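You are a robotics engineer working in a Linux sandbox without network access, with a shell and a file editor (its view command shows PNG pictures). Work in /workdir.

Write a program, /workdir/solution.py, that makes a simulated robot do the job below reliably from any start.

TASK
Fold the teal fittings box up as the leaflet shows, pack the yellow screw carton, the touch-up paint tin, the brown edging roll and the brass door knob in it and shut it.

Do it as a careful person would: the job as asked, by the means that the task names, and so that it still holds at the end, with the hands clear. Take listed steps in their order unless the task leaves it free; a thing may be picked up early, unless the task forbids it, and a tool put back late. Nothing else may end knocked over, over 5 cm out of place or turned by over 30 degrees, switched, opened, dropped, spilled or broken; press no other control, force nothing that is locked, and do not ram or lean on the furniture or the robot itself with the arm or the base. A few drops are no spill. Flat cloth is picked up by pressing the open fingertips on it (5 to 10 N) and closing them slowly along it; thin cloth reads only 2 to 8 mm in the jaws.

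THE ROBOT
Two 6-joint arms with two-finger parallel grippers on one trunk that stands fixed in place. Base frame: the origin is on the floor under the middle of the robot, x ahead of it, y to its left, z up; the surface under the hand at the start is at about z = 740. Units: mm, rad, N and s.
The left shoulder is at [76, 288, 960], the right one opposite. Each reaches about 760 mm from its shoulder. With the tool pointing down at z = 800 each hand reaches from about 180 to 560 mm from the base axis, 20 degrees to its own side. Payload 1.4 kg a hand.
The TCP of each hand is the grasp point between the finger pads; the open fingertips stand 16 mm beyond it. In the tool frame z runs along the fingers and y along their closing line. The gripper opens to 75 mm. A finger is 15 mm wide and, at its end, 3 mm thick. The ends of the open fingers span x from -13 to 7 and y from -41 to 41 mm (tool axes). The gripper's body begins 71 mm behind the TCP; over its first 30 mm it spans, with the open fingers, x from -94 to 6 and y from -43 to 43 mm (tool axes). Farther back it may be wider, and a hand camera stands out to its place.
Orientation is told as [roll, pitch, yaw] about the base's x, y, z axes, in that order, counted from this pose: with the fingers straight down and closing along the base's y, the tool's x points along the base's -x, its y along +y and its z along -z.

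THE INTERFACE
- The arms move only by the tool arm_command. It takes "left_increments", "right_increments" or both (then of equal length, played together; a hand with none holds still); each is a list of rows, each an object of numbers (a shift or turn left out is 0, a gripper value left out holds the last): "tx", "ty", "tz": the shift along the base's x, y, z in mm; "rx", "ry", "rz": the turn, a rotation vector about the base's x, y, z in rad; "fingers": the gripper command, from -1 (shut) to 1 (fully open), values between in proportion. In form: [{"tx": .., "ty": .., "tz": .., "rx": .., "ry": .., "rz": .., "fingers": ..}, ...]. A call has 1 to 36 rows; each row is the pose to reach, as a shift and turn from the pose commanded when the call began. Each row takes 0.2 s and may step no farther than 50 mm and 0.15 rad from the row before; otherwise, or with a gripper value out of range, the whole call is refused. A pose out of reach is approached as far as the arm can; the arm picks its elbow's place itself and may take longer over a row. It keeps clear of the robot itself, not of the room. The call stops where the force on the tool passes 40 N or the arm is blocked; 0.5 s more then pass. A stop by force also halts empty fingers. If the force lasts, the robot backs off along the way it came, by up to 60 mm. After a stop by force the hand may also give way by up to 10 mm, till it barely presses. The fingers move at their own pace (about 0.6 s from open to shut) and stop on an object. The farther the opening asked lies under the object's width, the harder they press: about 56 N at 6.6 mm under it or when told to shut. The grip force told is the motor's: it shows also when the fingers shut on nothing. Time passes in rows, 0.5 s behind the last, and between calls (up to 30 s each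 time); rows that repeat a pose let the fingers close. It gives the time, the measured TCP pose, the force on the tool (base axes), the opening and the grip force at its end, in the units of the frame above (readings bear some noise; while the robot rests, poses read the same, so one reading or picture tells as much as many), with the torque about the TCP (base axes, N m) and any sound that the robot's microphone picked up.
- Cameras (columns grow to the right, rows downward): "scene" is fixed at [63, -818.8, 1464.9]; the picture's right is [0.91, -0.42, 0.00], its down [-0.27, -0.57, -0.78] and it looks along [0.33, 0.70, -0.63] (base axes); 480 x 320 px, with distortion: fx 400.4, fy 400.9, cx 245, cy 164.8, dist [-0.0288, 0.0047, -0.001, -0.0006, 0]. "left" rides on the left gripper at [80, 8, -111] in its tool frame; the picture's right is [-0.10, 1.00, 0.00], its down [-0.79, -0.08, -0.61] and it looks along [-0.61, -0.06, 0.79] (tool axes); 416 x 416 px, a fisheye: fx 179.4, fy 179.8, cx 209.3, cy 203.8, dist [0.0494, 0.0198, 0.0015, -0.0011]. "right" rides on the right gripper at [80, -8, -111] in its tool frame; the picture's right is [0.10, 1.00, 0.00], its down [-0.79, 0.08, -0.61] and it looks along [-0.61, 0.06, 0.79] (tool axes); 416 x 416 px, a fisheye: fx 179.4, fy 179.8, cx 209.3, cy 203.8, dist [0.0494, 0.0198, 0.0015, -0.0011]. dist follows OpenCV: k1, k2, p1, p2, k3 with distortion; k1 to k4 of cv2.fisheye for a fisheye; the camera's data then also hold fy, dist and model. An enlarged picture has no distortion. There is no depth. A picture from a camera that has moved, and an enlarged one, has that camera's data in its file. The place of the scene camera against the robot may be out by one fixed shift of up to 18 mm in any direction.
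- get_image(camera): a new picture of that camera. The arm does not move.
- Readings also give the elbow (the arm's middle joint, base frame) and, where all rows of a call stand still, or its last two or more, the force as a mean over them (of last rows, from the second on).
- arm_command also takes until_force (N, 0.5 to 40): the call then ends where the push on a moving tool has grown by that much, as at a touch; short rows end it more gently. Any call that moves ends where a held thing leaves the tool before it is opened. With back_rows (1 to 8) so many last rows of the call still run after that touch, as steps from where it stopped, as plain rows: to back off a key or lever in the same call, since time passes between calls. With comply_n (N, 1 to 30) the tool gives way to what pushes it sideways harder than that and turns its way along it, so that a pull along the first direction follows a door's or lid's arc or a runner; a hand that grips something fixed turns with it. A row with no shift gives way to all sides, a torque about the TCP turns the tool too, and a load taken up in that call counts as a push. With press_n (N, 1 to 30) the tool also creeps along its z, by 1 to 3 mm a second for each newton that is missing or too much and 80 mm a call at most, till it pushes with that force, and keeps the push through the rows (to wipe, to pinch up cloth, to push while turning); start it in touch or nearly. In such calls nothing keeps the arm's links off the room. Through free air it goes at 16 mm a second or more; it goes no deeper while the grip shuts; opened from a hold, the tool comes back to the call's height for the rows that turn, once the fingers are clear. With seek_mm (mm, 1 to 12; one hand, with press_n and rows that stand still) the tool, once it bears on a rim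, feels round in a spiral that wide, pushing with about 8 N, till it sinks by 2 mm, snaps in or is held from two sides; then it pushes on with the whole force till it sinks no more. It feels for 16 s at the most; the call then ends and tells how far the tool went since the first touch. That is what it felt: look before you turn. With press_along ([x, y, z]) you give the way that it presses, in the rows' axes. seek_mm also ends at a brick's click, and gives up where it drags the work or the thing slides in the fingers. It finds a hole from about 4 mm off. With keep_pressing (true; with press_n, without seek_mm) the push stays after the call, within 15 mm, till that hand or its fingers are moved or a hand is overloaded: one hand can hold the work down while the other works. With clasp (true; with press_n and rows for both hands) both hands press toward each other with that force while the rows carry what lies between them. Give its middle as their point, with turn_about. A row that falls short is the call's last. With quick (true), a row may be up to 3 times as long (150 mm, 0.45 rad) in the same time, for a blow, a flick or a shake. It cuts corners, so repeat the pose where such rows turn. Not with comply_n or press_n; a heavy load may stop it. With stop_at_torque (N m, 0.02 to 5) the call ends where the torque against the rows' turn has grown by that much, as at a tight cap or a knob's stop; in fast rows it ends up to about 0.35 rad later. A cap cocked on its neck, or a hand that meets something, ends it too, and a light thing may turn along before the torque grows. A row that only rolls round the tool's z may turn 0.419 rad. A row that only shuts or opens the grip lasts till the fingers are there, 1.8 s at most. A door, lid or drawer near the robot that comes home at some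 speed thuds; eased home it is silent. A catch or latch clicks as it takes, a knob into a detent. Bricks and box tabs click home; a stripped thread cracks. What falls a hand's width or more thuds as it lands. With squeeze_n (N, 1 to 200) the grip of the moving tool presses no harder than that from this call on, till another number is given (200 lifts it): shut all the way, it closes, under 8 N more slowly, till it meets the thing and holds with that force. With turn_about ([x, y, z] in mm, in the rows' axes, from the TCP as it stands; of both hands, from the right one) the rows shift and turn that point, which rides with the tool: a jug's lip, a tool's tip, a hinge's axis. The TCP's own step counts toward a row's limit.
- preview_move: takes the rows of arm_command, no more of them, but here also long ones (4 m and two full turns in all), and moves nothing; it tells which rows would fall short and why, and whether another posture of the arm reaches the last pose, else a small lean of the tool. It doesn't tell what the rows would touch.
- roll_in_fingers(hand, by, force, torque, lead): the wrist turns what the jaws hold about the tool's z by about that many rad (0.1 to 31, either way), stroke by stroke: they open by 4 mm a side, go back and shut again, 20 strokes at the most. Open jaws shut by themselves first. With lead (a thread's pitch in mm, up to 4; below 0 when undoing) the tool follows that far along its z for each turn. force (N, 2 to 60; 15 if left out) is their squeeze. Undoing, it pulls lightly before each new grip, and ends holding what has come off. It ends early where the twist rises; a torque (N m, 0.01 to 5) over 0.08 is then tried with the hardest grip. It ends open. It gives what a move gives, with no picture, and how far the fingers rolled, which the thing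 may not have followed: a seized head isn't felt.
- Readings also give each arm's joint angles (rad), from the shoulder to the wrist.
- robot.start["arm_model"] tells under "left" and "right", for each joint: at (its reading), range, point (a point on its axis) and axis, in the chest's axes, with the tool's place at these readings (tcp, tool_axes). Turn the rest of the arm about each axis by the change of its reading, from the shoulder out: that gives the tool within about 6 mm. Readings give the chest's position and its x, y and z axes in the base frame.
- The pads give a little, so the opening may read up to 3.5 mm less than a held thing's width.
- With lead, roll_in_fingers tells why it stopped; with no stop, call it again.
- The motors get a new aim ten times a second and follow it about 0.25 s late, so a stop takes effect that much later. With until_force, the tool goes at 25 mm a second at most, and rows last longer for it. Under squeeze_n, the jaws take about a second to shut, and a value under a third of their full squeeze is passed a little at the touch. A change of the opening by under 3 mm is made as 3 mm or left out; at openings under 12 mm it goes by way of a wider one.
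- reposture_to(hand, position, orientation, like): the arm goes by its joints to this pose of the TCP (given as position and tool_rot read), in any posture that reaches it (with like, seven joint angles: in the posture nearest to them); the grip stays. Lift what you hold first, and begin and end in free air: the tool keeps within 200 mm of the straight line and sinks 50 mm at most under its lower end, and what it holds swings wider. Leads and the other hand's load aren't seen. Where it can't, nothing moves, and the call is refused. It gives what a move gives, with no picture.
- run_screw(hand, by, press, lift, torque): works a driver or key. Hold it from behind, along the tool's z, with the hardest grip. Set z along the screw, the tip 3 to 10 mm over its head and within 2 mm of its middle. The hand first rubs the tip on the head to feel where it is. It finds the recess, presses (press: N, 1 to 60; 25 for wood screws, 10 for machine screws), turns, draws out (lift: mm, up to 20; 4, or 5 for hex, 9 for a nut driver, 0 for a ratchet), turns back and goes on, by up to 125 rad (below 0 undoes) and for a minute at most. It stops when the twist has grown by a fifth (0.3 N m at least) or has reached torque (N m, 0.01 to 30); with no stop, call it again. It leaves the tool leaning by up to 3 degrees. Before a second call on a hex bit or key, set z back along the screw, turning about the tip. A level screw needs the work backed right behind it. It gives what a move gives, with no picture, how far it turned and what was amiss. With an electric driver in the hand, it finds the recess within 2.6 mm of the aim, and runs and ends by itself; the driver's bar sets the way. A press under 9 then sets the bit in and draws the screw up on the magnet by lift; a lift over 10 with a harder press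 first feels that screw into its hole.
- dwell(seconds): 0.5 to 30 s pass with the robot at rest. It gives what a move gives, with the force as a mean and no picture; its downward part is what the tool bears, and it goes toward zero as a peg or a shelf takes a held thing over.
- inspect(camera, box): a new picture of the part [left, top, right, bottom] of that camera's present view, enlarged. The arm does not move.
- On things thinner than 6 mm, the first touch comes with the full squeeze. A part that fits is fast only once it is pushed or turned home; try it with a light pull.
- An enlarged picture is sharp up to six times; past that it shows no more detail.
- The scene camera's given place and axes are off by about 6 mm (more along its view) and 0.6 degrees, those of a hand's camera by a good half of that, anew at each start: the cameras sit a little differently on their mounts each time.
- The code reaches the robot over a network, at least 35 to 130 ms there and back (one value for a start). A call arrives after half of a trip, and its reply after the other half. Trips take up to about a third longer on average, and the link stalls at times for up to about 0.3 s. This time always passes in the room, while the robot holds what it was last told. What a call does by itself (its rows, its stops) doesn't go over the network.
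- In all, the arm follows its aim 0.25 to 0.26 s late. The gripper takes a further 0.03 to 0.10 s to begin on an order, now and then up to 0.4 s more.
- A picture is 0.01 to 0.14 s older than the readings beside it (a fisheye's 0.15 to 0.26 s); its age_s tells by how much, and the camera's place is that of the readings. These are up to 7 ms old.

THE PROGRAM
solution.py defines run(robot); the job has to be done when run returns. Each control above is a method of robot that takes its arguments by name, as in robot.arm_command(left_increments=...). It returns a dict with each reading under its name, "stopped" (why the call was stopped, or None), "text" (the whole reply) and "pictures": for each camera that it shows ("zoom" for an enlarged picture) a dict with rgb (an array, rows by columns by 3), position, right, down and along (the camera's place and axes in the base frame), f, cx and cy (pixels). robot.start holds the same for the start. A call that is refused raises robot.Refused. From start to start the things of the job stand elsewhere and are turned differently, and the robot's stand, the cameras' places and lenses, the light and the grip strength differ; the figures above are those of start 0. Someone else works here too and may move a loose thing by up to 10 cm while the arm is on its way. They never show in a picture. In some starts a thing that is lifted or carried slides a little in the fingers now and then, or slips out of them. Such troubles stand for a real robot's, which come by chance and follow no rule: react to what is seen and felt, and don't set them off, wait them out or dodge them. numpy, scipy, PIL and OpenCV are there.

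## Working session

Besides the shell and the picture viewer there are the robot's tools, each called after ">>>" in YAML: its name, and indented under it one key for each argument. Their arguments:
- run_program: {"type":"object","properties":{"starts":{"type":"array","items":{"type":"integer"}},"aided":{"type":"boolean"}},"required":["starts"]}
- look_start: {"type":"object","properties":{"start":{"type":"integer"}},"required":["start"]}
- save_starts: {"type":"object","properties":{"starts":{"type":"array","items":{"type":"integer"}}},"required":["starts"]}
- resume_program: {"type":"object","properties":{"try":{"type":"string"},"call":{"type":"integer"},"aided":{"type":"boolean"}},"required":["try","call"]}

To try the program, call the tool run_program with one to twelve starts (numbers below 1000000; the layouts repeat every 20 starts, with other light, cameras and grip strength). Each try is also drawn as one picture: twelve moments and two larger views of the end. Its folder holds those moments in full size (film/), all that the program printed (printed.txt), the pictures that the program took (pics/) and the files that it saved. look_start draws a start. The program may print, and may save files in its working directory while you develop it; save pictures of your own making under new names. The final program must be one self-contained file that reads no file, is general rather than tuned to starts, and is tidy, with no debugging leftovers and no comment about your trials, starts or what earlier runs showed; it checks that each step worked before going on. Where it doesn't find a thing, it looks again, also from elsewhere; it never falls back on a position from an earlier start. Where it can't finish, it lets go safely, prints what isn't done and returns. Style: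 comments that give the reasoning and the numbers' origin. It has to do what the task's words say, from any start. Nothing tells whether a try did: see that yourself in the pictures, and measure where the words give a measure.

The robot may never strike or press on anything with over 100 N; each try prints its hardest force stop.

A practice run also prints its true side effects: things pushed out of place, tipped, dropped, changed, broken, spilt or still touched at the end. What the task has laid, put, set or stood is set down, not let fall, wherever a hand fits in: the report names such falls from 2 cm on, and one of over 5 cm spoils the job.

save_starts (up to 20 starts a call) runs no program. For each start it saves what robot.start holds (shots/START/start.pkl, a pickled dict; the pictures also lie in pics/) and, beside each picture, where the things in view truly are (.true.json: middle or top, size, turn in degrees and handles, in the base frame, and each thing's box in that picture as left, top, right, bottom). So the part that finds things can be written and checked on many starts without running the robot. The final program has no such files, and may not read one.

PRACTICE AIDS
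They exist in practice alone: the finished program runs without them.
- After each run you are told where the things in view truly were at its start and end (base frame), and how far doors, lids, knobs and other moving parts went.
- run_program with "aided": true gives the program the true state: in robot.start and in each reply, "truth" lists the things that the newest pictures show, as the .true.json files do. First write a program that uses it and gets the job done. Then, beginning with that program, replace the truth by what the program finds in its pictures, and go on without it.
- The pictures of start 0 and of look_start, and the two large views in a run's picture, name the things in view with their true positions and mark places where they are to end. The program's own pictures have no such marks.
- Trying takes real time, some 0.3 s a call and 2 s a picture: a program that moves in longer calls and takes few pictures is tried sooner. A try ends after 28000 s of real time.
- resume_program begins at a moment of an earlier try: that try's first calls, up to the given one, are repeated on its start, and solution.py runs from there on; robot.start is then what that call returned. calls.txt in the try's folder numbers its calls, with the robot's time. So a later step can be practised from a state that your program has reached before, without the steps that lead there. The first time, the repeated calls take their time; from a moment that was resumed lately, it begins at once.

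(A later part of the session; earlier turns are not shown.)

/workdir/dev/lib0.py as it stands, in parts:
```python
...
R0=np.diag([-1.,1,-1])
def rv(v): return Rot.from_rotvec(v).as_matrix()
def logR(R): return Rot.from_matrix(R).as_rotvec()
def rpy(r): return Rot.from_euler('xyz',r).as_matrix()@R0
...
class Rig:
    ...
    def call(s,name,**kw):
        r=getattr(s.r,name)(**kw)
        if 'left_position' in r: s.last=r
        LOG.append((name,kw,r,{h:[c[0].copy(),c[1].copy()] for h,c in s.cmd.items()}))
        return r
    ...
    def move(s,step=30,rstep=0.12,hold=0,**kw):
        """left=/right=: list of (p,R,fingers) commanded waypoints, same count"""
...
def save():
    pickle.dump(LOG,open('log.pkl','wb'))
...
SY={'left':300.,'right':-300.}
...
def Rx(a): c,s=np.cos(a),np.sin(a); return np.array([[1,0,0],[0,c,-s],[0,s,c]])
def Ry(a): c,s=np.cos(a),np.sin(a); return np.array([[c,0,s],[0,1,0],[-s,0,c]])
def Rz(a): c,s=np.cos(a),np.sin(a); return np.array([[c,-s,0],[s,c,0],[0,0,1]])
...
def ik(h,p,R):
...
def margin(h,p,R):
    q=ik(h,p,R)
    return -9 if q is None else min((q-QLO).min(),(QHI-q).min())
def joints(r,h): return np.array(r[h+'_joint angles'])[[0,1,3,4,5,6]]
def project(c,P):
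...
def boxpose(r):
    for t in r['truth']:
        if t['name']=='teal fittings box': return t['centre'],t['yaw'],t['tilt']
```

View /workdir/dev/a.png

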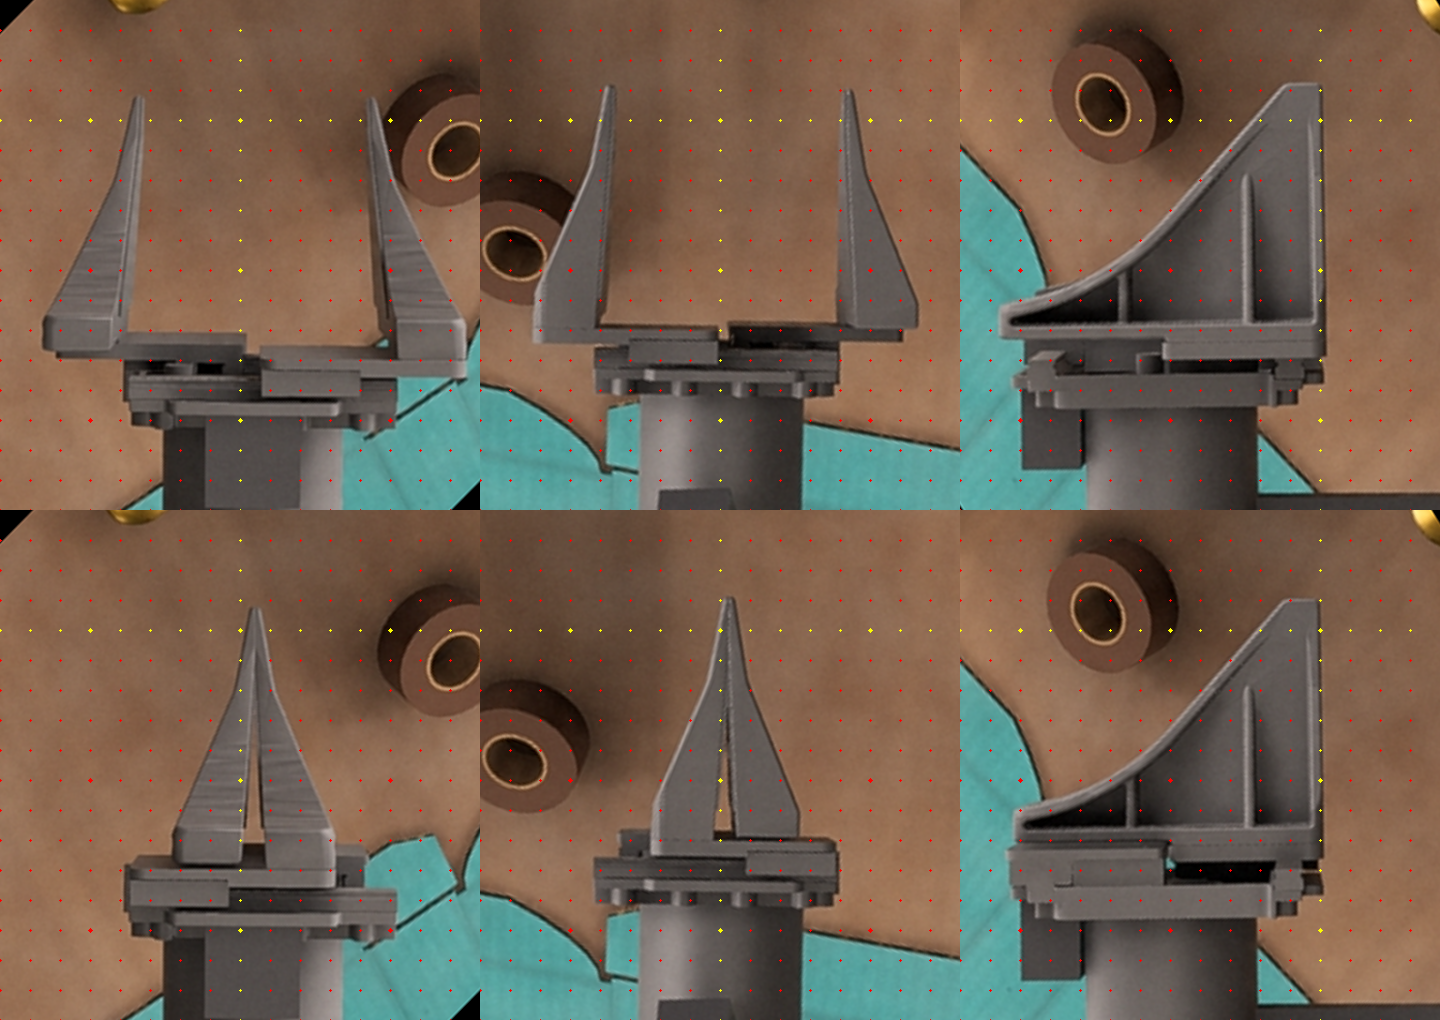

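View /workdir/dev/b.png

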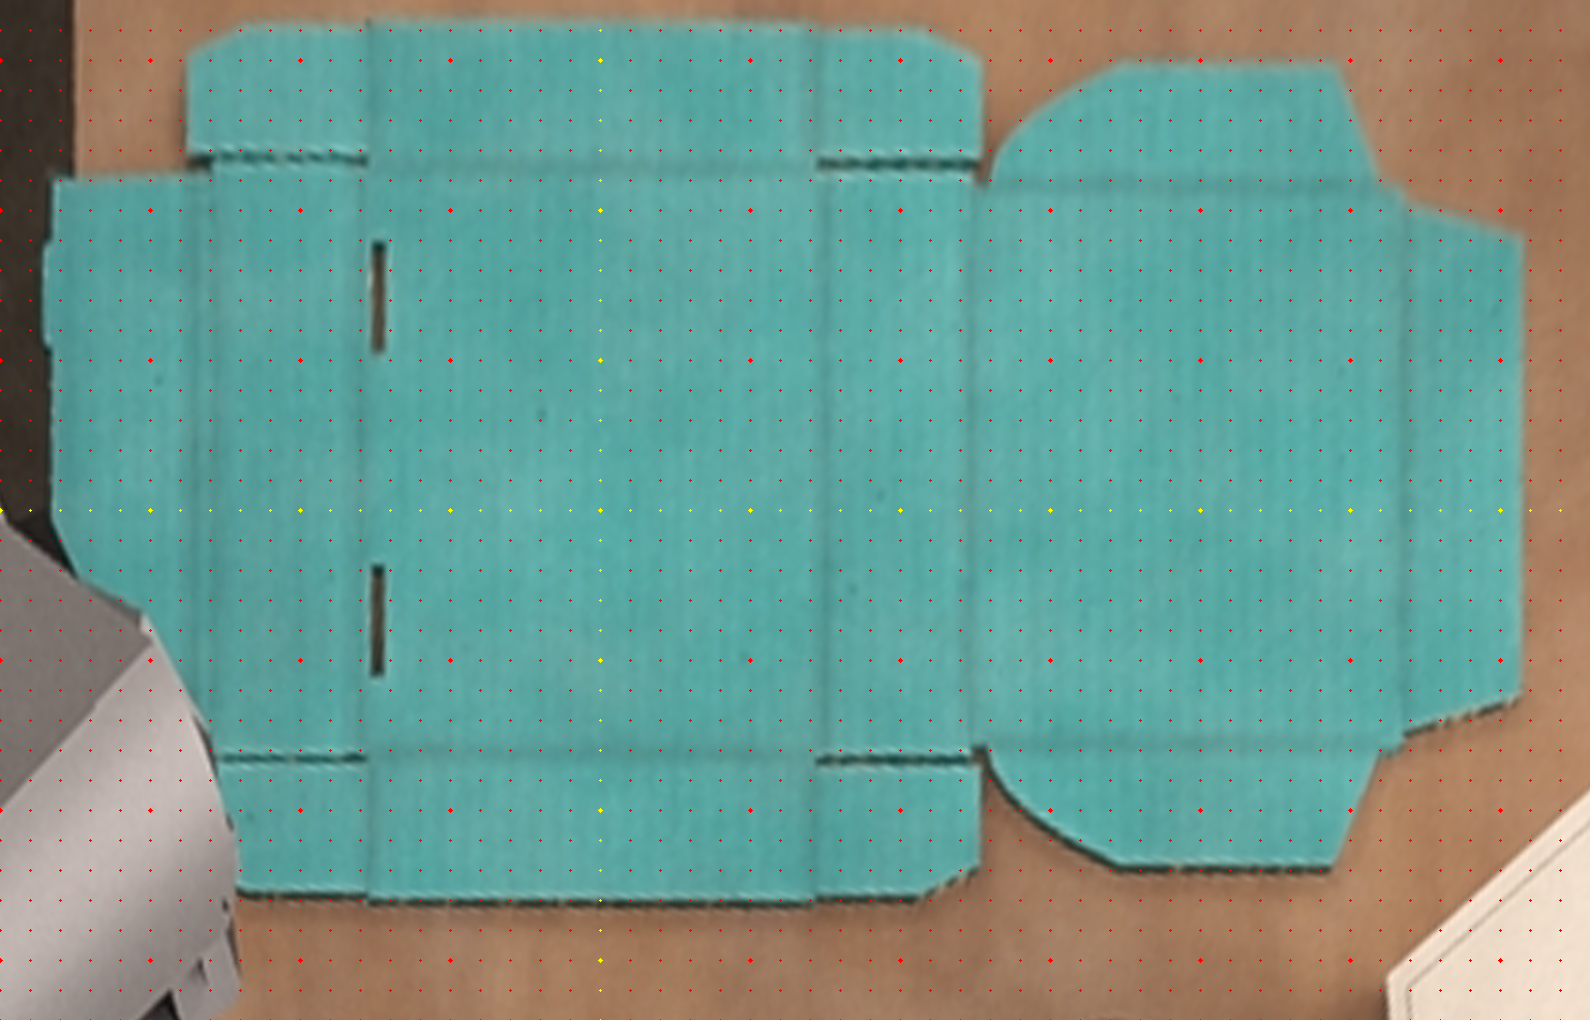

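```bash
cd /workdir
cat > dev/vis0.py <<'E'
from scipy.ndimage import map_coordinates
HALF=[(-178.7,0),(-178.7,37),(-181.3,38),(-181.3,70),(-178.7,71),(-178.7,92.5),(-133.9,92.5),None,(-133.9,99.5),(-133.9,133),(-116,143.5),(-73.2,143.5),None,(-73.2,144.6),(73.2,144.6),None,(73.2,143.5),(108,143.5),(127.6,133),(127.6,100),None,
      (132,100),(140,112),(155,124),(173,132),(244,132),(259.5,92),None,(268,88),(306,76),(306,0)]
def outline_samples(step=5):
    P=[];N=[]
    for a,b in zip(HALF,HALF[1:]):
        if a is None or b is None: continue
        a,b=np.array(a,float),np.array(b,float);l=np.linalg.norm(b-a)
        if l<8: continue
        t=(b-a)/l
        for s in np.linspace(3,l-3,max(1,int((l-6)/step)+1)):
            for m in(1,-1):
                P.append((a+t*s)*[1,m]);N.append(np.array([-t[1],t[0]])*[1,m])
    return np.c_[np.array(P),np.zeros(len(P))],np.c_[np.array(N),np.zeros(len(P))]
def camframe(c): return np.array(c['position'],float),np.c_[c['right'],c['down'],c['along']]
def withpose(c,p,R): return dict(c,position=p,right=R[:,0],down=R[:,1],along=R[:,2])
def orth(R):
    U,_,V=np.linalg.svd(R);return U@V
def tealness(rgb):
    f=rgb.astype(np.float32); return f[...,1]-f[...,0]
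def fit_cam(c,box,its=(14,10,6,4,3,3),dbg=False):
    """camera pose against the flat blank at box=(x,y,angle)"""
    P,N=outline_samples(); B=Rz(box[2]); P=P@B.T+[box[0],box[1],742.8]; N=N@B.T
    T=tealness(c['rgb']); rgb=c['rgb'].astype(np.float32); Br=rgb.sum(2)
    p,R=camframe(c);R=orth(R); p0,Rr=p.copy(),R.copy(); H,W=T.shape
    for w in its:
        cc=withpose(c,p,R)
        Q=P.copy(); Q[:,2]-=1.1*(((p-P)*N).sum(1)>0)
        x=project(cc,Q); t=project(cc,Q+np.cross([0,0,1],N))-x; n=np.c_[t[:,1],-t[:,0]]; n/=np.linalg.norm(n,axis=1)[:,None]+1e-9
        n*=np.sign(((project(cc,Q+N)-x)*n).sum(1))[:,None]
        s=np.arange(-w-2.5,w+2.51,0.25); X=x[:,None]+s[None,:,None]*n[:,None]
        pr=map_coordinates(T,[X[...,1],X[...,0]],order=1,mode='constant')
        k=10; ins,out=pr[:,:-2*k],pr[:,2*k:]
        score=(pr[:,k-4:-k-4]-pr[:,k+4:-k+4])*((ins>25)&(out<-15))
        i=score.argmax(1); ar=np.arange(len(i)); ok=score[ar,i]>25
        win=np.stack([pr[ar,i+j] for j in range(2*k+1)],1); hi,lo=win[:,:2].mean(1),win[:,-2:].mean(1)
        fr=((win-lo[:,None])/(hi-lo+1e-6)[:,None]).mean(1)
        d=s[i+k]+(fr-0.5)*(2*k+1)*0.25
        J=np.zeros((len(x),6))
        for j in range(6):
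            e=np.zeros(6);e[j]=1 if j<3 else 0.003
            J[:,j]=((project(withpose(c,p+e[:3],rv(e[3:])@R),Q)-x)*n).sum(1)/e[j]
        dx=np.zeros(6); Pr=np.diag([1/15**2]*3+[1/0.08**2]*3); e0=np.r_[p-p0,logR(R@Rr.T)]
        for _ in range(8):
            r=d-J@dx; wt=ok/(1+(r/max(0.4,w/6))**2)/0.5**2
            Hs=J.T@(J*wt[:,None])+Pr
            dx=np.linalg.solve(Hs,J.T@(wt*d)-Pr@e0)
        p=p+dx[:3];R=rv(dx[3:])@R
    r=d-J@dx
    return p,R,dict(n=ok.sum(),rms=np.sqrt(np.median(r[ok]**2)) if ok.any() else 9,cov=np.linalg.inv(Hs),x=x,d=d,nn=n,ok=ok,r=r,P=P,N=N,scale=((project(cc,Q+N)-x)*n).sum(1))
E
cat > dev/t4.py <<'E'
import sys,json;sys.path.insert(0,'dev')
from lib0 import *
exec(open('dev/vis0.py').read())
np.set_printoptions(precision=1)
L=pickle.load(open('runs/004_start5/log.pkl','rb'))
box=(360,57,np.radians(-0.45))
res=[]
for n,kw,r,cmd in L:
    if 'left_position' in r: last=r
    if n!='get_image': continue
    h=kw['camera'];c=r['pictures'][h]
    p,R,I=fit_cam(c,box); p0,Rr=camframe(c);Rr=orth(Rr)
    dR=R@Rr.T; tcp=np.array(last[h+'_position'])
    dt=p+dR@(tcp-p0)-tcp
    print(h,tcp,'n',I['n'],'rms %.2f'%I['rms'],'dcam',p-p0,'dtcp',dt,'rot',np.degrees(logR(dR)),'sd',np.sqrt(np.diag(I['cov']))*[1,1,1,57,57,57],'q',joints(last,h))
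    if I['n']>100: res.append(np.where(I['ok']&(I['scale']>0.4),I['r']/I['scale'],np.nan))
res=np.nanmedian(res,0);P,N=outline_samples()
for i in range(0,len(P),6): print(P[i,:2],np.round(res[i:i+2],1),end='; ')
E
python3 dev/t4.py 2>/dev/null
```

```text
right [400.5 -35.9 952.6] n 218 rms 0.15 dcam [-1.6 -2.8  3.5] dtcp [-1.9 -1.7  3.4] rot [ 1.4  0.3 -1.1] sd [0.7 0.8 0.5 0.1 0.1 0. ] q [0.6 0.8 0.8 1.5 1.6 0.6]
right [400.5 -34.3 856.1] n 181 rms 0.19 dcam [-1.8 -2.1  3.5] dtcp [-2.3 -1.6  3.2] rot [ 1.1  0.4 -1.1] sd [0.5 0.7 0.5 0.1 0.1 0. ] q [0.6 0.8 1.2 1.1 1.6 0.6]
right [320.8 -94.2 845.3] n 104 rms 0.16 dcam [-2.8 -2.6  0.4] dtcp [-1.9 -1.5  1.4] rot [ 1.3  0.1 -1.2] sd [1.  0.3 1.  0.1 0.2 0.1] q [0.7 0.5 1.7 0.9 1.6 0.1]
right [448.8   5.2 822. ] n 143 rms 0.14 dcam [-2.9 -2.6  2.5] dtcp [-3.5 -2.6  1.7] rot [ 1.1  0.5 -0.8] sd [0.4 0.6 0.4 0.1 0.1 0.1] q [0.7 0.9 1.2 0.8 1.8 0.6]
right [ 373.8 -151.3  797.4] n 204 rms 0.13 dcam [-2.2 -3.1  3. ] dtcp [-1.3 -2.1  4.7] rot [ 1.4 -0.1 -0.7] sd [0.6 0.3 0.5 0.1 0.1 0.1] q [0.2 0.6 2.  0.4 1.  0.2]
right [ 368.1 -152.5  795.3] n 185 rms 0.14 dcam [-2.8 -3.7 -0.1] dtcp [-1.5 -3.   3.1] rot [ 1.5  0.2 -0.6] sd [1.1 0.5 0.4 0.1 0.1 0.1] q [ 0.3  0.3  2.3  0.1  1.1 -0.8]
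right [300.7 -34.4 791.3] n 104 rms 0.16 dcam [-0.2 -1.   3.5] dtcp [-0.8 -0.9  3. ] rot [ 0.9  0.4 -1.1] sd [0.3 0.8 0.7 0.2 0.1 0.1] q [0.8 0.6 1.8 0.7 1.6 0.7]
right [356.9 -35.2 881.3] n 139 rms 0.13 dcam [-1.4 -0.8  2. ] dtcp [-0.8  0.7  2.3] rot [ 1.1 -0.2 -1.3] sd [0.9 0.7 0.4 0.1 0.1 0.1] q [0.6 1.  0.9 1.5 1.4 0.6]
right [387.1 -37.1 923.7] n 213 rms 0.16 dcam [-1.6 -1.6  3.3] dtcp [-2.4 -1.2  2.6] rot [ 1.1  0.5 -1.1] sd [0.5 0.7 0.5 0.1 0.1 0. ] q [0.6 0.7 1.1 1.3 1.6 0.6]
left [419.9  84.  952.2] n 201 rms 0.17 dcam [-3.5  9.6  1.6] dtcp [-1.8 -0.7  4. ] rot [-2.9 -1.2 -3.4] sd [0.6 1.2 0.3 0.2 0.1 0. ] q [0.5 0.8 0.8 1.5 1.6 0.5]
left [422.   81.7 857.8] n 160 rms 0.19 dcam [-4.2  8.5  1.8] dtcp [-2.5 -1.   4.2] rot [-2.5 -1.3 -3.3] sd [0.5 1.  0.3 0.2 0.1 0.1] q [0.5 0.8 1.2 1.1 1.6 0.5]
left [339.6 141.  844.3] n 148 rms 0.20 dcam [ 1.2  7.7 -0.5] dtcp [-0.1 -1.6  3.2] rot [-2.9 -0.9 -3.4] sd [0.5 0.4 0.5 0.1 0.1 0. ] q [ 0.5  0.5  1.8  0.9  1.6 -0. ]
left [469.   42.7 820.9] n 136 rms 0.17 dcam [-4.8  9.6  2.2] dtcp [-4.1  0.1  4.4] rot [-1.4 -1.  -3.9] sd [0.3 0.8 0.2 0.1 0.1 0.1] q [0.6 0.8 1.2 0.8 1.7 0.6]
left [395.8 197.6 801.8] n 173 rms 0.12 dcam [-4.7 11.1 -4.4] dtcp [-1.4  4.1  4.9] rot [-1.9 -4.7 -2.9] sd [0.7 0.1 0.5 0.1 0.1 0.1] q [0.  0.6 1.9 0.6 1.  0.1]
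left [388.2 200.4 794.3] n 193 rms 0.12 dcam [4.5 6.2 1.6] dtcp [0.1 2.7 7.5] rot [-1.5 -4.  -3.5] sd [0.7 0.2 0.3 0.  0.1 0.1] q [ 0.1  0.4  2.3  0.2  1.1 -0.9]
left [318.5  83.8 790.4] n 98 rms 0.11 dcam [-2.6  7.8  2.3] dtcp [-1.8 -2.1  4. ] rot [-2.6 -0.8 -3.5] sd [0.3 0.9 0.3 0.2 0.1 0.1] q [0.6 0.6 1.8 0.7 1.6 0.6]
left [375.4  82.3 878.7] n 112 rms 0.14 dcam [-2.5  8.3 -0.9] dtcp [ 0.3 -2.7  1. ] rot [-3.9 -1.5 -2.9] sd [0.9 2.  0.5 0.3 0.2 0.1] q [0.5 0.9 1.  1.5 1.4 0.5]
left [404.4  84.2 921. ] n 186 rms 0.18 dcam [-4.2  9.5  1.6] dtcp [-2.9 -0.5  3.7] rot [-2.5 -1.  -3.5] sd [0.6 1.2 0.3 0.2 0.1 0.1] q [0.5 0.7 1.2 1.3 1.6 0.5]
right [ 303.3 -290.7  780.3] n 171 rms 0.08 dcam [-1.3 -0.6  1.7] dtcp [-0.1  1.7  3.1] rot [ 1.7 -0.6 -0.5] sd [0.9 1.3 1.1 0.1 0.1 0.2] q [0.  0.3 2.3 0.4 1.6 0. ]
[-178.7    3. ] [nan nan]; [-178.7   18.5] [nan nan]; [-178.7   34. ] [nan nan]; [-181.3   51.4] [nan nan]; [-181.3   67. ] [nan nan]; [-178.7   84.3] [nan nan]; [-170.2   92.5] [-0.7 -0.6]; [-153.5   92.5] [0.3 0.2]; [-136.9   92.5] [1.  1.1]; [-133.9  113.5] [0.2 0.2]; [-133.9  130. ] [ 0.1 -0.1]; [-118.6  142. ] [-0.8 -1.1]; [-102.5  143.5] [-0.4 -0.6]; [-86.7 143.5] [-0.4 -0.5]; [-70.2 144.6] [0.3 0.4]; [-55.2 144.6] [0.2 0.3]; [-40.1 144.6] [0.3 0.3]; [-25.1 144.6] [0.3 0.3]; [-10.  144.6] [0.2 0.2]; [  5.  144.6] [0.2 0.2]; [ 20.1 144.6] [0.2 0.1]; [ 35.1 144.6] [0.2 0.2]; [ 50.1 144.6] [0.2 0. ]; [ 65.2 144.6] [0.3 0.2]; [ 82.  143.5] [-0.6 -0.8]; [ 99.2 143.5] [-0.6 -0.6]; [115.4 139.5] [-0.6 -0.5]; [127.6 130. ] [-0.3 -0.6]; [127.6 113.8] [-0.2 -0.2]; [133.7 102.5] [-0.5  nan]; [147.5 118. ] [-0.6 -0.6]; [164. 128.] [-0.7 -0.5]; [181. 132.] [0.2 0.3]; [196. 132.] [0.  0.3]; [211. 132.] [0.1 0.6]; [226. 132.] [0.2 0.6]; [241. 132.] [ 0.7 -0.3]; [248.9 119.4] [nan nan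]; [254.6 104.6] [nan nan]; [270.9  87.1] [ nan -0.3]; [287.  82.] [-0.7 -0.2]; [303.1  76.9] [ nan -0.7]; [306.  63.] [nan nan]; [306.  48.] [nan nan]; [306.  33.] [nan nan]; [306.  18.] [nan nan]; [306.   3.] [nan nan]; 
```

```bash
cd /workdir; python3 - <<'E'
s=open('dev/vis0.py').read()
s=s.replace("(-116,143.5),(-73.2,143.5)","(-116,142.8),(-73.2,142.8)").replace("(73.2,143.5),(108,143.5),(127.6,133),(127.6,100)","(73.2,142.8),(108,142.8),(127.2,132.5),(127.2,100)").replace("(-178.7,92.5),(-133.9,92.5)","(-178.7,91.2),(-133.9,93.5)").replace("(132,100),(140,112),(155,124),(173,132)","(132.3,99.5),(140.4,111.5),(155.3,123.4),(173,131.7)").replace("(244,132),","(244,132.3),")
open('dev/vis0.py','w').write(s)
E
cat > dev/e3.py <<'E'
def run(robot):
    g=Rig(robot); g.scene=robot.start['pictures']['scene']
    A=np.array; rng=np.random.default_rng(int(robot.start['left_position'][0]*10))
    b=boxpose(robot.start); c=A(b[0])
    def pathok(h,p,R):
        p0,Ra=g.cmd[h]; w=logR(R@Ra.T)
        return all(margin(h,p0+(p-p0)*t,rv(w*t)@Ra)>0.06 for t in np.linspace(0.1,1,10))
    try:
        for h,m in(('left',1),('right',-1)):
            r=g.call('reposture_to',hand=h,position=[300,400*m,900],orientation=[0,0,0]); g.cmd[h]=[A([300,400*m,900.]),R0]
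            print([l for l in r['text'].split('\n') if not l.startswith('chest')][-4:], r[h+'_position'],r[h+'_tool_rot'])
        for h,m in(('left',1),('right',-1)):
            for k in range(14):
                while 1:
                    p=A([c[0]+rng.uniform(-100,130),c[1]+m*rng.uniform(-60,160),rng.uniform(800,900)])
                    az=np.arctan2(p[1]-SY[h],p[0]-60)
                    R=Rz(az)@Ry(rng.uniform(-0.9,0.2))@Rx(rng.uniform(-.6,.6))@Rz(rng.uniform(-1.7,1.7))@R0
                    if pathok(h,p,R): break
                g.move(**{h:[(p,R,1 if k%2 else -1)]})
                g.call('get_image',camera=h)
                for j in range(3):
                    p2=p+rng.normal(0,[2,5,10][j],3);R2=rv(rng.normal(0,[.01,.02,.05][j],3))@R
                    if pathok(h,p2,R2): g.move(**{h:[(p2,R2,None)]},hold=(k%3==0)*3)
                if k%5==0: g.call('dwell',seconds=3)
            r=g.call('reposture_to',hand=h,position=[300,400*m,900],orientation=[0,0,0]); g.cmd[h]=[A([300,400*m,900.]),R0]
    finally: save()
E
cat dev/lib0.py dev/e3.py > solution.py
```

```text
(no output)
```

>>> run_program:
  starts: [6,10]
  aided: true

```text
start 6: the program ran to its end; ended at 192 s after 150 calls; force stops 0; side effects: none; picture: runs/006_start6/film.png
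truly, at the start (base frame, mm): teal fittings box middle [393.0, -29.0, 741.0], turned -88.0 degrees; yellow screw carton middle [205.0, 227.0, 752.0], turned 84.0 degrees; teal fittings box inside top [394.0, -29.0, 743.0], turned -88.0 degrees; touch-up paint tin middle [502.0, 207.0, 755.0], turned 122.0 degrees; brown edging roll middle [331.0, -241.0, 751.0], turned 62.0 degrees; brass door knob middle [564.0, -254.0, 753.0], turned -107.0 degrees; teal fittings box left front ear middle [286.0, 88.0, 741.0], turned to -0.0 degrees (shut 90.0, open 0.0); teal fittings box right front ear middle [294.0, -153.0, 741.0], turned to -0.0 degrees (shut 90.0, open 0.0); teal fittings box right side middle [397.0, -150.0, 741.0], turned to 0.0 degrees (shut 90.0, open 0.0); teal fittings box left side middle [389.0, 92.0, 741.0], turned to 0.0 degrees (shut 90.0, open 0.0); teal fittings box front wall middle [292.0, -32.0, 741.0], turned to -0.0 degrees (shut 90.0, open 0.0); teal fittings box wall top middle [264.0, -33.0, 741.0], turned to -0.0 degrees (shut 90.0, open 0.0); teal fittings box right back ear middle [497.0, -146.0, 741.0], turned to 0.0 degrees (shut 90.0, open 0.0); teal fittings box inner wall middle [238.0, -34.0, 741.0], turned to 0.0 degrees (shut 90.0, open 0.0); teal fittings box left back ear middle [489.0, 95.0, 741.0], turned to 0.0 degrees (shut 90.0, open 0.0); teal fittings box back wall middle [493.0, -26.0, 741.0], turned to -0.0 degrees (shut 90.0, open 0.0)
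truly, at the end (base frame, mm): teal fittings box middle [393.0, -29.0, 741.0], turned -88.0 degrees; yellow screw carton middle [205.0, 227.0, 752.0], turned 84.0 degrees; teal fittings box inside top [394.0, -29.0, 743.0], turned -88.0 degrees; touch-up paint tin middle [502.0, 207.0, 755.0], turned 122.0 degrees; brown edging roll middle [331.0, -241.0, 751.0], turned 62.0 degrees; brass door knob middle [564.0, -254.0, 753.0], turned -107.0 degrees; teal fittings box right front ear middle [294.0, -153.0, 741.0], turned to -0.0 degrees (shut 90.0, open 0.0); teal fittings box right side middle [397.0, -150.0, 741.0], turned to 0.0 degrees (shut 90.0, open 0.0); teal fittings box left front ear middle [286.0, 88.0, 741.0], turned to -0.0 degrees (shut 90.0, open 0.0); teal fittings box left side middle [389.0, 92.0, 741.0], turned to 0.0 degrees (shut 90.0, open 0.0); teal fittings box right back ear middle [497.0, -146.0, 741.0], turned to 0.0 degrees (shut 90.0, open 0.0); teal fittings box left back ear middle [489.0, 95.0, 741.0], turned to 0.0 degrees (shut 90.0, open 0.0); fittings box leaflet middle [704.0, -366.0, 873.0], turned -90.0 degrees; teal fittings box front wall middle [292.0, -32.0, 741.0], turned to -0.0 degrees (shut 90.0, open 0.0); teal fittings box wall top middle [264.0, -33.0, 741.0], turned to -0.0 degrees (shut 90.0, open 0.0); teal fittings box inner wall middle [238.0, -34.0, 741.0], turned to 0.0 degrees (shut 90.0, open 0.0)
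truly, parts that move: teal fittings box left front ear turns from 90 (shut) to 0 (open) degrees: -0 at the start, -0 to -0 on the way, -0 at the end; teal fittings box right front ear turns from 90 (shut) to 0 (open) degrees: -0 at the start, -0 to -0 on the way, -0 at the end; teal fittings box right side turns from 90 (shut) to 0 (open) degrees: 0 at the start, 0 to 0 on the way, 0 at the end; teal fittings box left side turns from 90 (shut) to 0 (open) degrees: 0 at the start, 0 to 0 on the way, 0 at the end; teal fittings box front wall turns from 90 (shut) to 0 (open) degrees: -0 at the start, -0 to -0 on the way, -0 at the end; teal fittings box wall top turns from 90 (shut) to 0 (open) degrees: -0 at the start, -0 to -0 on the way, -0 at the end; teal fittings box right back ear turns from 90 (shut) to 0 (open) degrees: 0 at the start, 0 to 0 on the way, 0 at the end; teal fittings box inner wall turns from 90 (shut) to 0 (open) degrees: 0 at the start, 0 to 0 on the way, 0 at the end
['right_gripper_width: 75.0', 'right_gripper_force: 0.1', 'right_joint angles: [0.325, 0.297, 0.0, 1.595, 1.243, 1.559, 0.323]', 'right_elbow: [152.1, -268.9, 1213.1]'] [301.0, 400.2, 899.0] [-0.001, 0.007, 0.005]
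['right_gripper_width: 75.0', 'right_gripper_force: 0.1', 'right_joint angles: [-0.337, 0.171, 0.0, 1.967, 1.009, 1.576, -0.335]', 'right_elbow: [120.9, -321.9, 1220.0]'] [301.5, -400.8, 899.3] [-0.004, 0.007, -0.004]

start 10: the program ran to its end; ended at 206 s after 150 calls; force stops 0; side effects: none; picture: runs/006_start10/film.png
truly, at the start (base frame, mm): teal fittings box middle [431.0, -42.0, 741.0], turned -97.0 degrees; yellow screw carton middle [265.0, 130.0, 752.0], turned -71.0 degrees; teal fittings box inside top [432.0, -42.0, 743.0], turned -97.0 degrees; touch-up paint tin middle [520.0, 223.0, 755.0], turned 151.0 degrees; brown edging roll middle [305.0, -261.0, 751.0], turned -140.0 degrees; brass door knob middle [456.0, -322.0, 753.0], turned -138.0 degrees; teal fittings box left front ear middle [345.0, 91.0, 742.0], turned to 0.0 degrees (shut 90.0, open 0.0); teal fittings box right front ear middle [314.0, -149.0, 741.0], turned to -0.0 degrees (shut 90.0, open 0.0); teal fittings box right side middle [415.0, -162.0, 741.0], turned to 0.0 degrees (shut 90.0, open 0.0); teal fittings box wall top middle [304.0, -26.0, 741.0], turned to -0.0 degrees (shut 90.0, open 0.0); teal fittings box inner wall middle [277.0, -22.0, 741.0], turned to -0.0 degrees (shut 90.0, open 0.0); teal fittings box front wall middle [331.0, -29.0, 741.0], turned to -0.0 degrees (shut 90.0, open 0.0); teal fittings box left side middle [446.0, 78.0, 741.0], turned to 0.0 degrees (shut 90.0, open 0.0); teal fittings box right back ear middle [515.0, -174.0, 742.0], turned to 0.0 degrees (shut 90.0, open 0.0); teal fittings box left back ear middle [545.0, 65.0, 741.0], turned to 0.0 degrees (shut 90.0, open 0.0); teal fittings box back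 wall middle [531.0, -55.0, 741.0], turned to -0.0 degrees (shut 90.0, open 0.0)
truly, at the end (base frame, mm): teal fittings box middle [431.0, -42.0, 741.0], turned -97.0 degrees; yellow screw carton middle [265.0, 130.0, 752.0], turned -71.0 degrees; teal fittings box inside top [432.0, -42.0, 743.0], turned -97.0 degrees; touch-up paint tin middle [520.0, 223.0, 755.0], turned 151.0 degrees; brown edging roll middle [305.0, -261.0, 751.0], turned -140.0 degrees; brass door knob middle [456.0, -322.0, 753.0], turned -138.0 degrees; teal fittings box right front ear middle [314.0, -149.0, 741.0], turned to -0.0 degrees (shut 90.0, open 0.0); teal fittings box right side middle [415.0, -162.0, 741.0], turned to 0.0 degrees (shut 90.0, open 0.0); teal fittings box left front ear middle [345.0, 91.0, 742.0], turned to 0.0 degrees (shut 90.0, open 0.0); teal fittings box right back ear middle [515.0, -174.0, 742.0], turned to 0.0 degrees (shut 90.0, open 0.0); teal fittings box left side middle [446.0, 78.0, 741.0], turned to 0.0 degrees (shut 90.0, open 0.0); teal fittings box front wall middle [331.0, -29.0, 741.0], turned to -0.0 degrees (shut 90.0, open 0.0); teal fittings box wall top middle [304.0, -26.0, 741.0], turned to -0.0 degrees (shut 90.0, open 0.0); fittings box leaflet middle [713.0, -415.0, 873.0], turned -90.0 degrees; teal fittings box inner wall middle [277.0, -22.0, 741.0], turned to -0.0 degrees (shut 90.0, open 0.0); teal fittings box right lid wing middle [614.0, -177.0, 742.0], turned to 0.0 degrees (shut 90.0, open 0.0)
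truly, parts that move: teal fittings box left front ear turns from 90 (shut) to 0 (open) degrees: 0 at the start, 0 to 0 on the way, 0 at the end; teal fittings box right front ear turns from 90 (shut) to 0 (open) degrees: -0 at the start, -0 to -0 on the way, -0 at the end; teal fittings box right side turns from 90 (shut) to 0 (open) degrees: 0 at the start, 0 to 0 on the way, 0 at the end; teal fittings box wall top turns from 90 (shut) to 0 (open) degrees: -0 at the start, -0 to -0 on the way, -0 at the end; teal fittings box inner wall turns from 90 (shut) to 0 (open) degrees: -0 at the start, -0 to -0 on the way, -0 at the end; teal fittings box front wall turns from 90 (shut) to 0 (open) degrees: -0 at the start, -0 to -0 on the way, -0 at the end; teal fittings box left side turns from 90 (shut) to 0 (open) degrees: 0 at the start, 0 to 0 on the way, 0 at the end; teal fittings box right back ear turns from 90 (shut) to 0 (open) degrees: 0 at the start, 0 to 0 on the way, 0 at the end
['right_gripper_width: 75.1', 'right_gripper_force: 0.1', 'right_joint angles: [0.258, 0.201, 0.0, 1.712, 1.215, 1.557, 0.255]', 'right_elbow: [130.1, -281.0, 1218.9]'] [300.1, 400.3, 898.7] [0.0, 0.014, -0.001]
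['right_gripper_width: 75.1', 'right_gripper_force: 0.1', 'right_joint angles: [-0.339, 0.175, 0.0, 1.967, 1.012, 1.567, -0.33]', 'right_elbow: [122.0, -322.1, 1220.0]'] [300.2, -398.8, 898.1] [0.007, 0.011, -0.007]
```

```bash
ls /workdir/runs
```

```text
002_start1
003_start2
004_start5
005_start5
006_start10
006_start6
```

```bash
cd /workdir; sed -i 's/742.8/743.0/' dev/vis0.py; cat > dev/t5.py <<'E'
import sys,json;sys.path.insert(0,'dev')
from lib0 import *
np.set_printoptions(precision=1)
for run in('006_start6','006_start10'):
  L=pickle.load(open(f'runs/{run}/log.pkl','rb'))
  for h in SY:
    rows=[];prev=None
    for n,kw,r,cmd in L:
        if 'left_position' not in r: continue
        if n=='arm_command' and h+'_increments' in kw:
            if 'reach' in r['text'] or r['stopped']: print(r['text'][-400:])
            qc=ik(h,*cmd[h]);q=joints(r,h)
            rows.append(np.r_[qc-q,q-prev,qc])
        if n=='dwell' and 0: print('dwell',(joints(r,h)-prev)*1000)
        prev=joints(r,h)
    a=np.array(rows);print(run,h)
    for j in range(6):
        mv=abs(a[:,6+j])>0.004
        e=a[mv,j]*1000;s=np.sign(a[mv,6+j]);big=abs(a[mv,6+j])>0.1
        print(' j',j+1,'n',mv.sum(),'+: %.1f sd %.1f  -: %.1f sd %.1f'%(e[s>0].mean(),e[s>0].std(),e[s<0].mean(),e[s<0].std()),'big %.1f small %.1f'%((e*s)[big].mean(),(e*s)[~big].mean()),'stuck max',abs(a[~mv,j]).max(initial=0)*1000)
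E
python3 dev/t5.py
cat > dev/t6.py <<'E'
import sys,json;sys.path.insert(0,'dev')
from lib0 import *
exec(open('dev/vis0.py').read())
np.set_printoptions(precision=1)
D=[]
for run in('006_start6','006_start10'):
  L=pickle.load(open(f'runs/{run}/log.pkl','rb'))
  b=boxpose(L[0][2]);box=(b[0][0],b[0][1],np.radians(b[1]+90))
  prev={}
  for n,kw,r,cmd in L:
    if 'left_position' in r and n!='get_image': before,last=(last if n!='start' else r),r
    if n!='get_image': continue
    h=kw['camera'];c=r['pictures'][h]
    p,R,I=fit_cam(c,box,its=(25,18,14,10,6,4,3,3)); p0,Rr=camframe(c);Rr=orth(Rr)
    dR=R@Rr.T; tcp=np.array(last[h+'_position']);Rt=rpy(last[h+'_tool_rot'])
    dt=p+dR@(tcp-p0)-tcp
    if run=='006_start6':print(h,'n',I['n'],'rms %.2f'%I['rms'],'dtcp',dt,'rot',np.degrees(logR(dR)),'sd',np.sqrt(np.diag(I['cov']))*[1,1,1,57,57,57])
    D.append(dict(run=run,h=h,p=p,R=R,cov=I['cov'],n=I['n'],rms=I['rms'],q=ik(h,tcp,Rt),mp=Rt.T@(p0-tcp),mR=Rt.T@Rr,dq=joints(last,h)-joints(before,h)))
pickle.dump(D,open('dev/D.pkl','wb'))
E
python3 dev/t6.py 2>/dev/null
```

```text
006_start6 left
 j 1 n 44 +: 4.0 sd 3.1  -: -2.7 sd 1.9 big 4.0 small 3.2 stuck max 7.603114374640008
 j 2 n 35 +: 11.8 sd 9.5  -: -17.5 sd 4.2 big 14.5 small 15.2 stuck max 24.68994713481065
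 j 3 n 43 +: 7.6 sd 4.2  -: -8.4 sd 7.8 big 7.3 small 8.4 stuck max 10.782494613991611
 j 4 n 50 +: 7.4 sd 7.3  -: -7.8 sd 5.8 big 7.7 small 7.6 stuck max 18.47256912815712
 j 5 n 41 +: 8.3 sd 5.4  -: -7.9 sd 5.0 big 10.6 small 7.2 stuck max 13.664208610711714
 j 6 n 45 +: 9.1 sd 3.2  -: -7.8 sd 2.8 big 8.7 small 8.4 stuck max 14.163031585907483
006_start6 right
 j 1 n 43 +: 4.0 sd 2.3  -: -3.2 sd 2.0 big 2.6 small 4.1 stuck max 6.0406767149634994
 j 2 n 40 +: 13.2 sd 4.7  -: -9.7 sd 10.3 big 15.4 small 10.0 stuck max 21.4634507857685
 j 3 n 44 +: 5.7 sd 7.7  -: -15.5 sd 6.9 big 12.3 small 9.1 stuck max 13.570105319805181
 j 4 n 46 +: 11.6 sd 6.7  -: -8.4 sd 8.8 big 9.7 small 10.3 stuck max 8.256289993244515
 j 5 n 47 +: 8.1 sd 4.5  -: -7.1 sd 3.4 big 5.5 small 8.3 stuck max 13.444043278274087
 j 6 n 47 +: 6.0 sd 2.9  -: -6.4 sd 3.4 big 5.5 small 6.5 stuck max 12.116282586619898
006_start10 left
 j 1 n 41 +: 4.5 sd 2.1  -: -4.0 sd 2.5 big 4.8 small 4.0 stuck max 7.168558762446486
 j 2 n 34 +: 14.3 sd 3.5  -: -17.9 sd 5.6 big 14.5 small 16.2 stuck max 25.484568681061305
 j 3 n 47 +: 5.9 sd 5.0  -: -10.1 sd 8.9 big 7.7 small 7.9 stuck max 6.879588504030476
 j 4 n 48 +: 8.7 sd 9.7  -: -8.5 sd 7.8 big 6.3 small 10.0 stuck max 13.179154870200938
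 j 5 n 44 +: 10.0 sd 4.2  -: -9.4 sd 3.8 big 10.8 small 9.2 stuck max 15.900166306974661
 j 6 n 47 +: 8.0 sd 3.3  -: -6.1 sd 4.0 big 8.1 small 6.7 stuck max 7.895116070511909
006_start10 right
 j 1 n 40 +: 2.9 sd 2.6  -: -2.4 sd 3.0 big 4.0 small 2.3 stuck max 6.343930349578586
 j 2 n 33 +: 15.3 sd 3.9  -: -20.1 sd 10.2 big 18.9 small 17.0 stuck max 24.70489079002769
 j 3 n 46 +: 7.4 sd 10.4  -: -8.8 sd 6.3 big 10.6 small 6.7 stuck max 17.61264799806428
 j 4 n 47 +: 10.7 sd 4.8  -: -11.5 sd 6.6 big 13.3 small 9.6 stuck max 18.494489511927142
 j 5 n 45 +: 9.0 sd 3.4  -: -8.4 sd 5.1 big 9.1 small 8.5 stuck max 8.545936477233562
 j 6 n 38 +: 7.3 sd 2.0  -: -8.6 sd 4.5 big 9.0 small 7.6 stuck max 14.538685288235708
left n 145 rms 0.10 dtcp [2.6 5.2 4. ] rot [-0.6  1.6 -0.8] sd [0.3 0.5 0.2 0.1 0.1 0. ]
left n 157 rms 0.09 dtcp [-3.3  3.3  0.8] rot [ 0.6  0.7 -1.6] sd [0.4 0.4 0.3 0.1 0.  0.1]
left n 150 rms 0.11 dtcp [-0.7  2.5  5.9] rot [-1.3  0.8 -0.8] sd [0.5 0.7 0.8 0.2 0.1 0.1]
left n 117 rms 0.09 dtcp [4.8 6.4 5.1] rot [-0.6  1.1 -0.9] sd [0.7 1.8 1.2 0.4 0.1 0.1]
left n 218 rms 0.10 dtcp [-1.8  3.   5.3] rot [-1.   0.6 -1. ] sd [0.3 0.2 0.5 0.1 0.1 0. ]
left n 163 rms 0.09 dtcp [-0.1 -0.2 -1.5] rot [-1.6  1.8  0.2] sd [0.7 0.6 0.5 0.1 0.1 0. ]
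left n 138 rms 0.12 dtcp [-4.   6.4 -1.4] rot [-0.8  1.7 -0.4] sd [0.7 0.9 0.2 0.2 0.1 0.1]
left n 185 rms 0.10 dtcp [-2.1  4.5  4.8] rot [-1.3  0.2 -1.1] sd [0.4 0.1 0.3 0.1 0.  0.1]
left n 153 rms 0.11 dtcp [-3.9  3.7  0.7] rot [ 0.2  1.2 -1.5] sd [0.8 0.3 0.4 0.1 0.1 0. ]
left n 109 rms 0.11 dtcp [-0.2  0.4 -1.3] rot [-0.9  2.1  0.2] sd [0.6 0.4 0.8 0.1 0.1 0.1]
left n 158 rms 0.08 dtcp [3.  1.6 2.7] rot [-0.7  1.6 -0.6] sd [0.3 0.6 0.3 0.1 0.1 0. ]
left n 165 rms 0.09 dtcp [-1.1  5.2 -2.6] rot [ 1.2  1.4 -1.2] sd [0.3 0.5 0.2 0.1 0.  0.1]
left n 136 rms 0.07 dtcp [-2.5  6.   1.3] rot [ 0.1  0.3 -1.5] sd [0.4 0.9 0.2 0.1 0.1 0.1]
left n 169 rms 0.11 dtcp [2.1 0.9 3.2] rot [-0.7  1.6 -0.5] sd [0.6 1.2 0.9 0.2 0.1 0.1]
right n 120 rms 0.08 dtcp [ -0.1 -10.1   6.1] rot [ 0.2 -0.8  0.7] sd [0.2 0.3 0.3 0.1 0.  0. ]
right n 141 rms 0.09 dtcp [ 3.1 -8.   3.6] rot [ 0.8 -1.1  1.5] sd [0.9 0.3 0.6 0.1 0.1 0.1]
right n 228 rms 0.07 dtcp [0.7 1.4 9.7] rot [ 1.8 -1.9  0.3] sd [0.5 0.6 0.1 0.1 0.1 0. ]
right n 217 rms 0.07 dtcp [-6.7  1.7  2.3] rot [1.  0.5 0.5] sd [0.3 0.4 0.3 0.1 0.  0. ]
right n 155 rms 0.06 dtcp [-8.8  4.   7.4] rot [ 0.9 -0.7  0.5] sd [0.2 0.4 0.5 0.1 0.  0.1]
right n 170 rms 0.13 dtcp [-5.2 -6.7  1.8] rot [0.7 0.5 0.3] sd [0.5 0.7 0.4 0.1 0.1 0.1]
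right n 186 rms 0.09 dtcp [-7.1 -6.1  1.2] rot [-0.4 -0.5  1.7] sd [0.5 0.4 0.3 0.1 0.  0.1]
right n 219 rms 0.10 dtcp [ 1.  -3.2  3.5] rot [ 2.  -1.8 -0.2] sd [0.5 0.2 0.3 0.1 0.1 0.1]
right n 164 rms 0.09 dtcp [-9.2 -7.8  3.1] rot [ 0.9 -0.3  1.8] sd [0.6 0.2 0.6 0.1 0.  0.1]
right n 117 rms 0.08 dtcp [ 3.  -6.5  4. ] rot [ 0.6  0.3 -0. ] sd [0.7 0.8 0.3 0.2 0.1 0.1]
right n 211 rms 0.08 dtcp [-9.2  0.6  7.5] rot [ 0.5 -2.3  2.1] sd [0.3 0.3 0.6 0.1 0.  0. ]
right n 233 rms 0.09 dtcp [-6.5 -3.4  7.8] rot [ 1.8 -1.4  0.1] sd [0.4 0.2 0.5 0.1 0.1 0. ]
right n 223 rms 0.12 dtcp [-6.6 -4.1  0.1] rot [ 1.   1.5 -0. ] sd [0.3 0.5 0.5 0.1 0.1 0. ]
right n 172 rms 0.09 dtcp [-7.4 -5.7  5.1] rot [ 0.7 -1.2  1.3] sd [0.5 0.2 0.3 0.1 0.  0.1]
```

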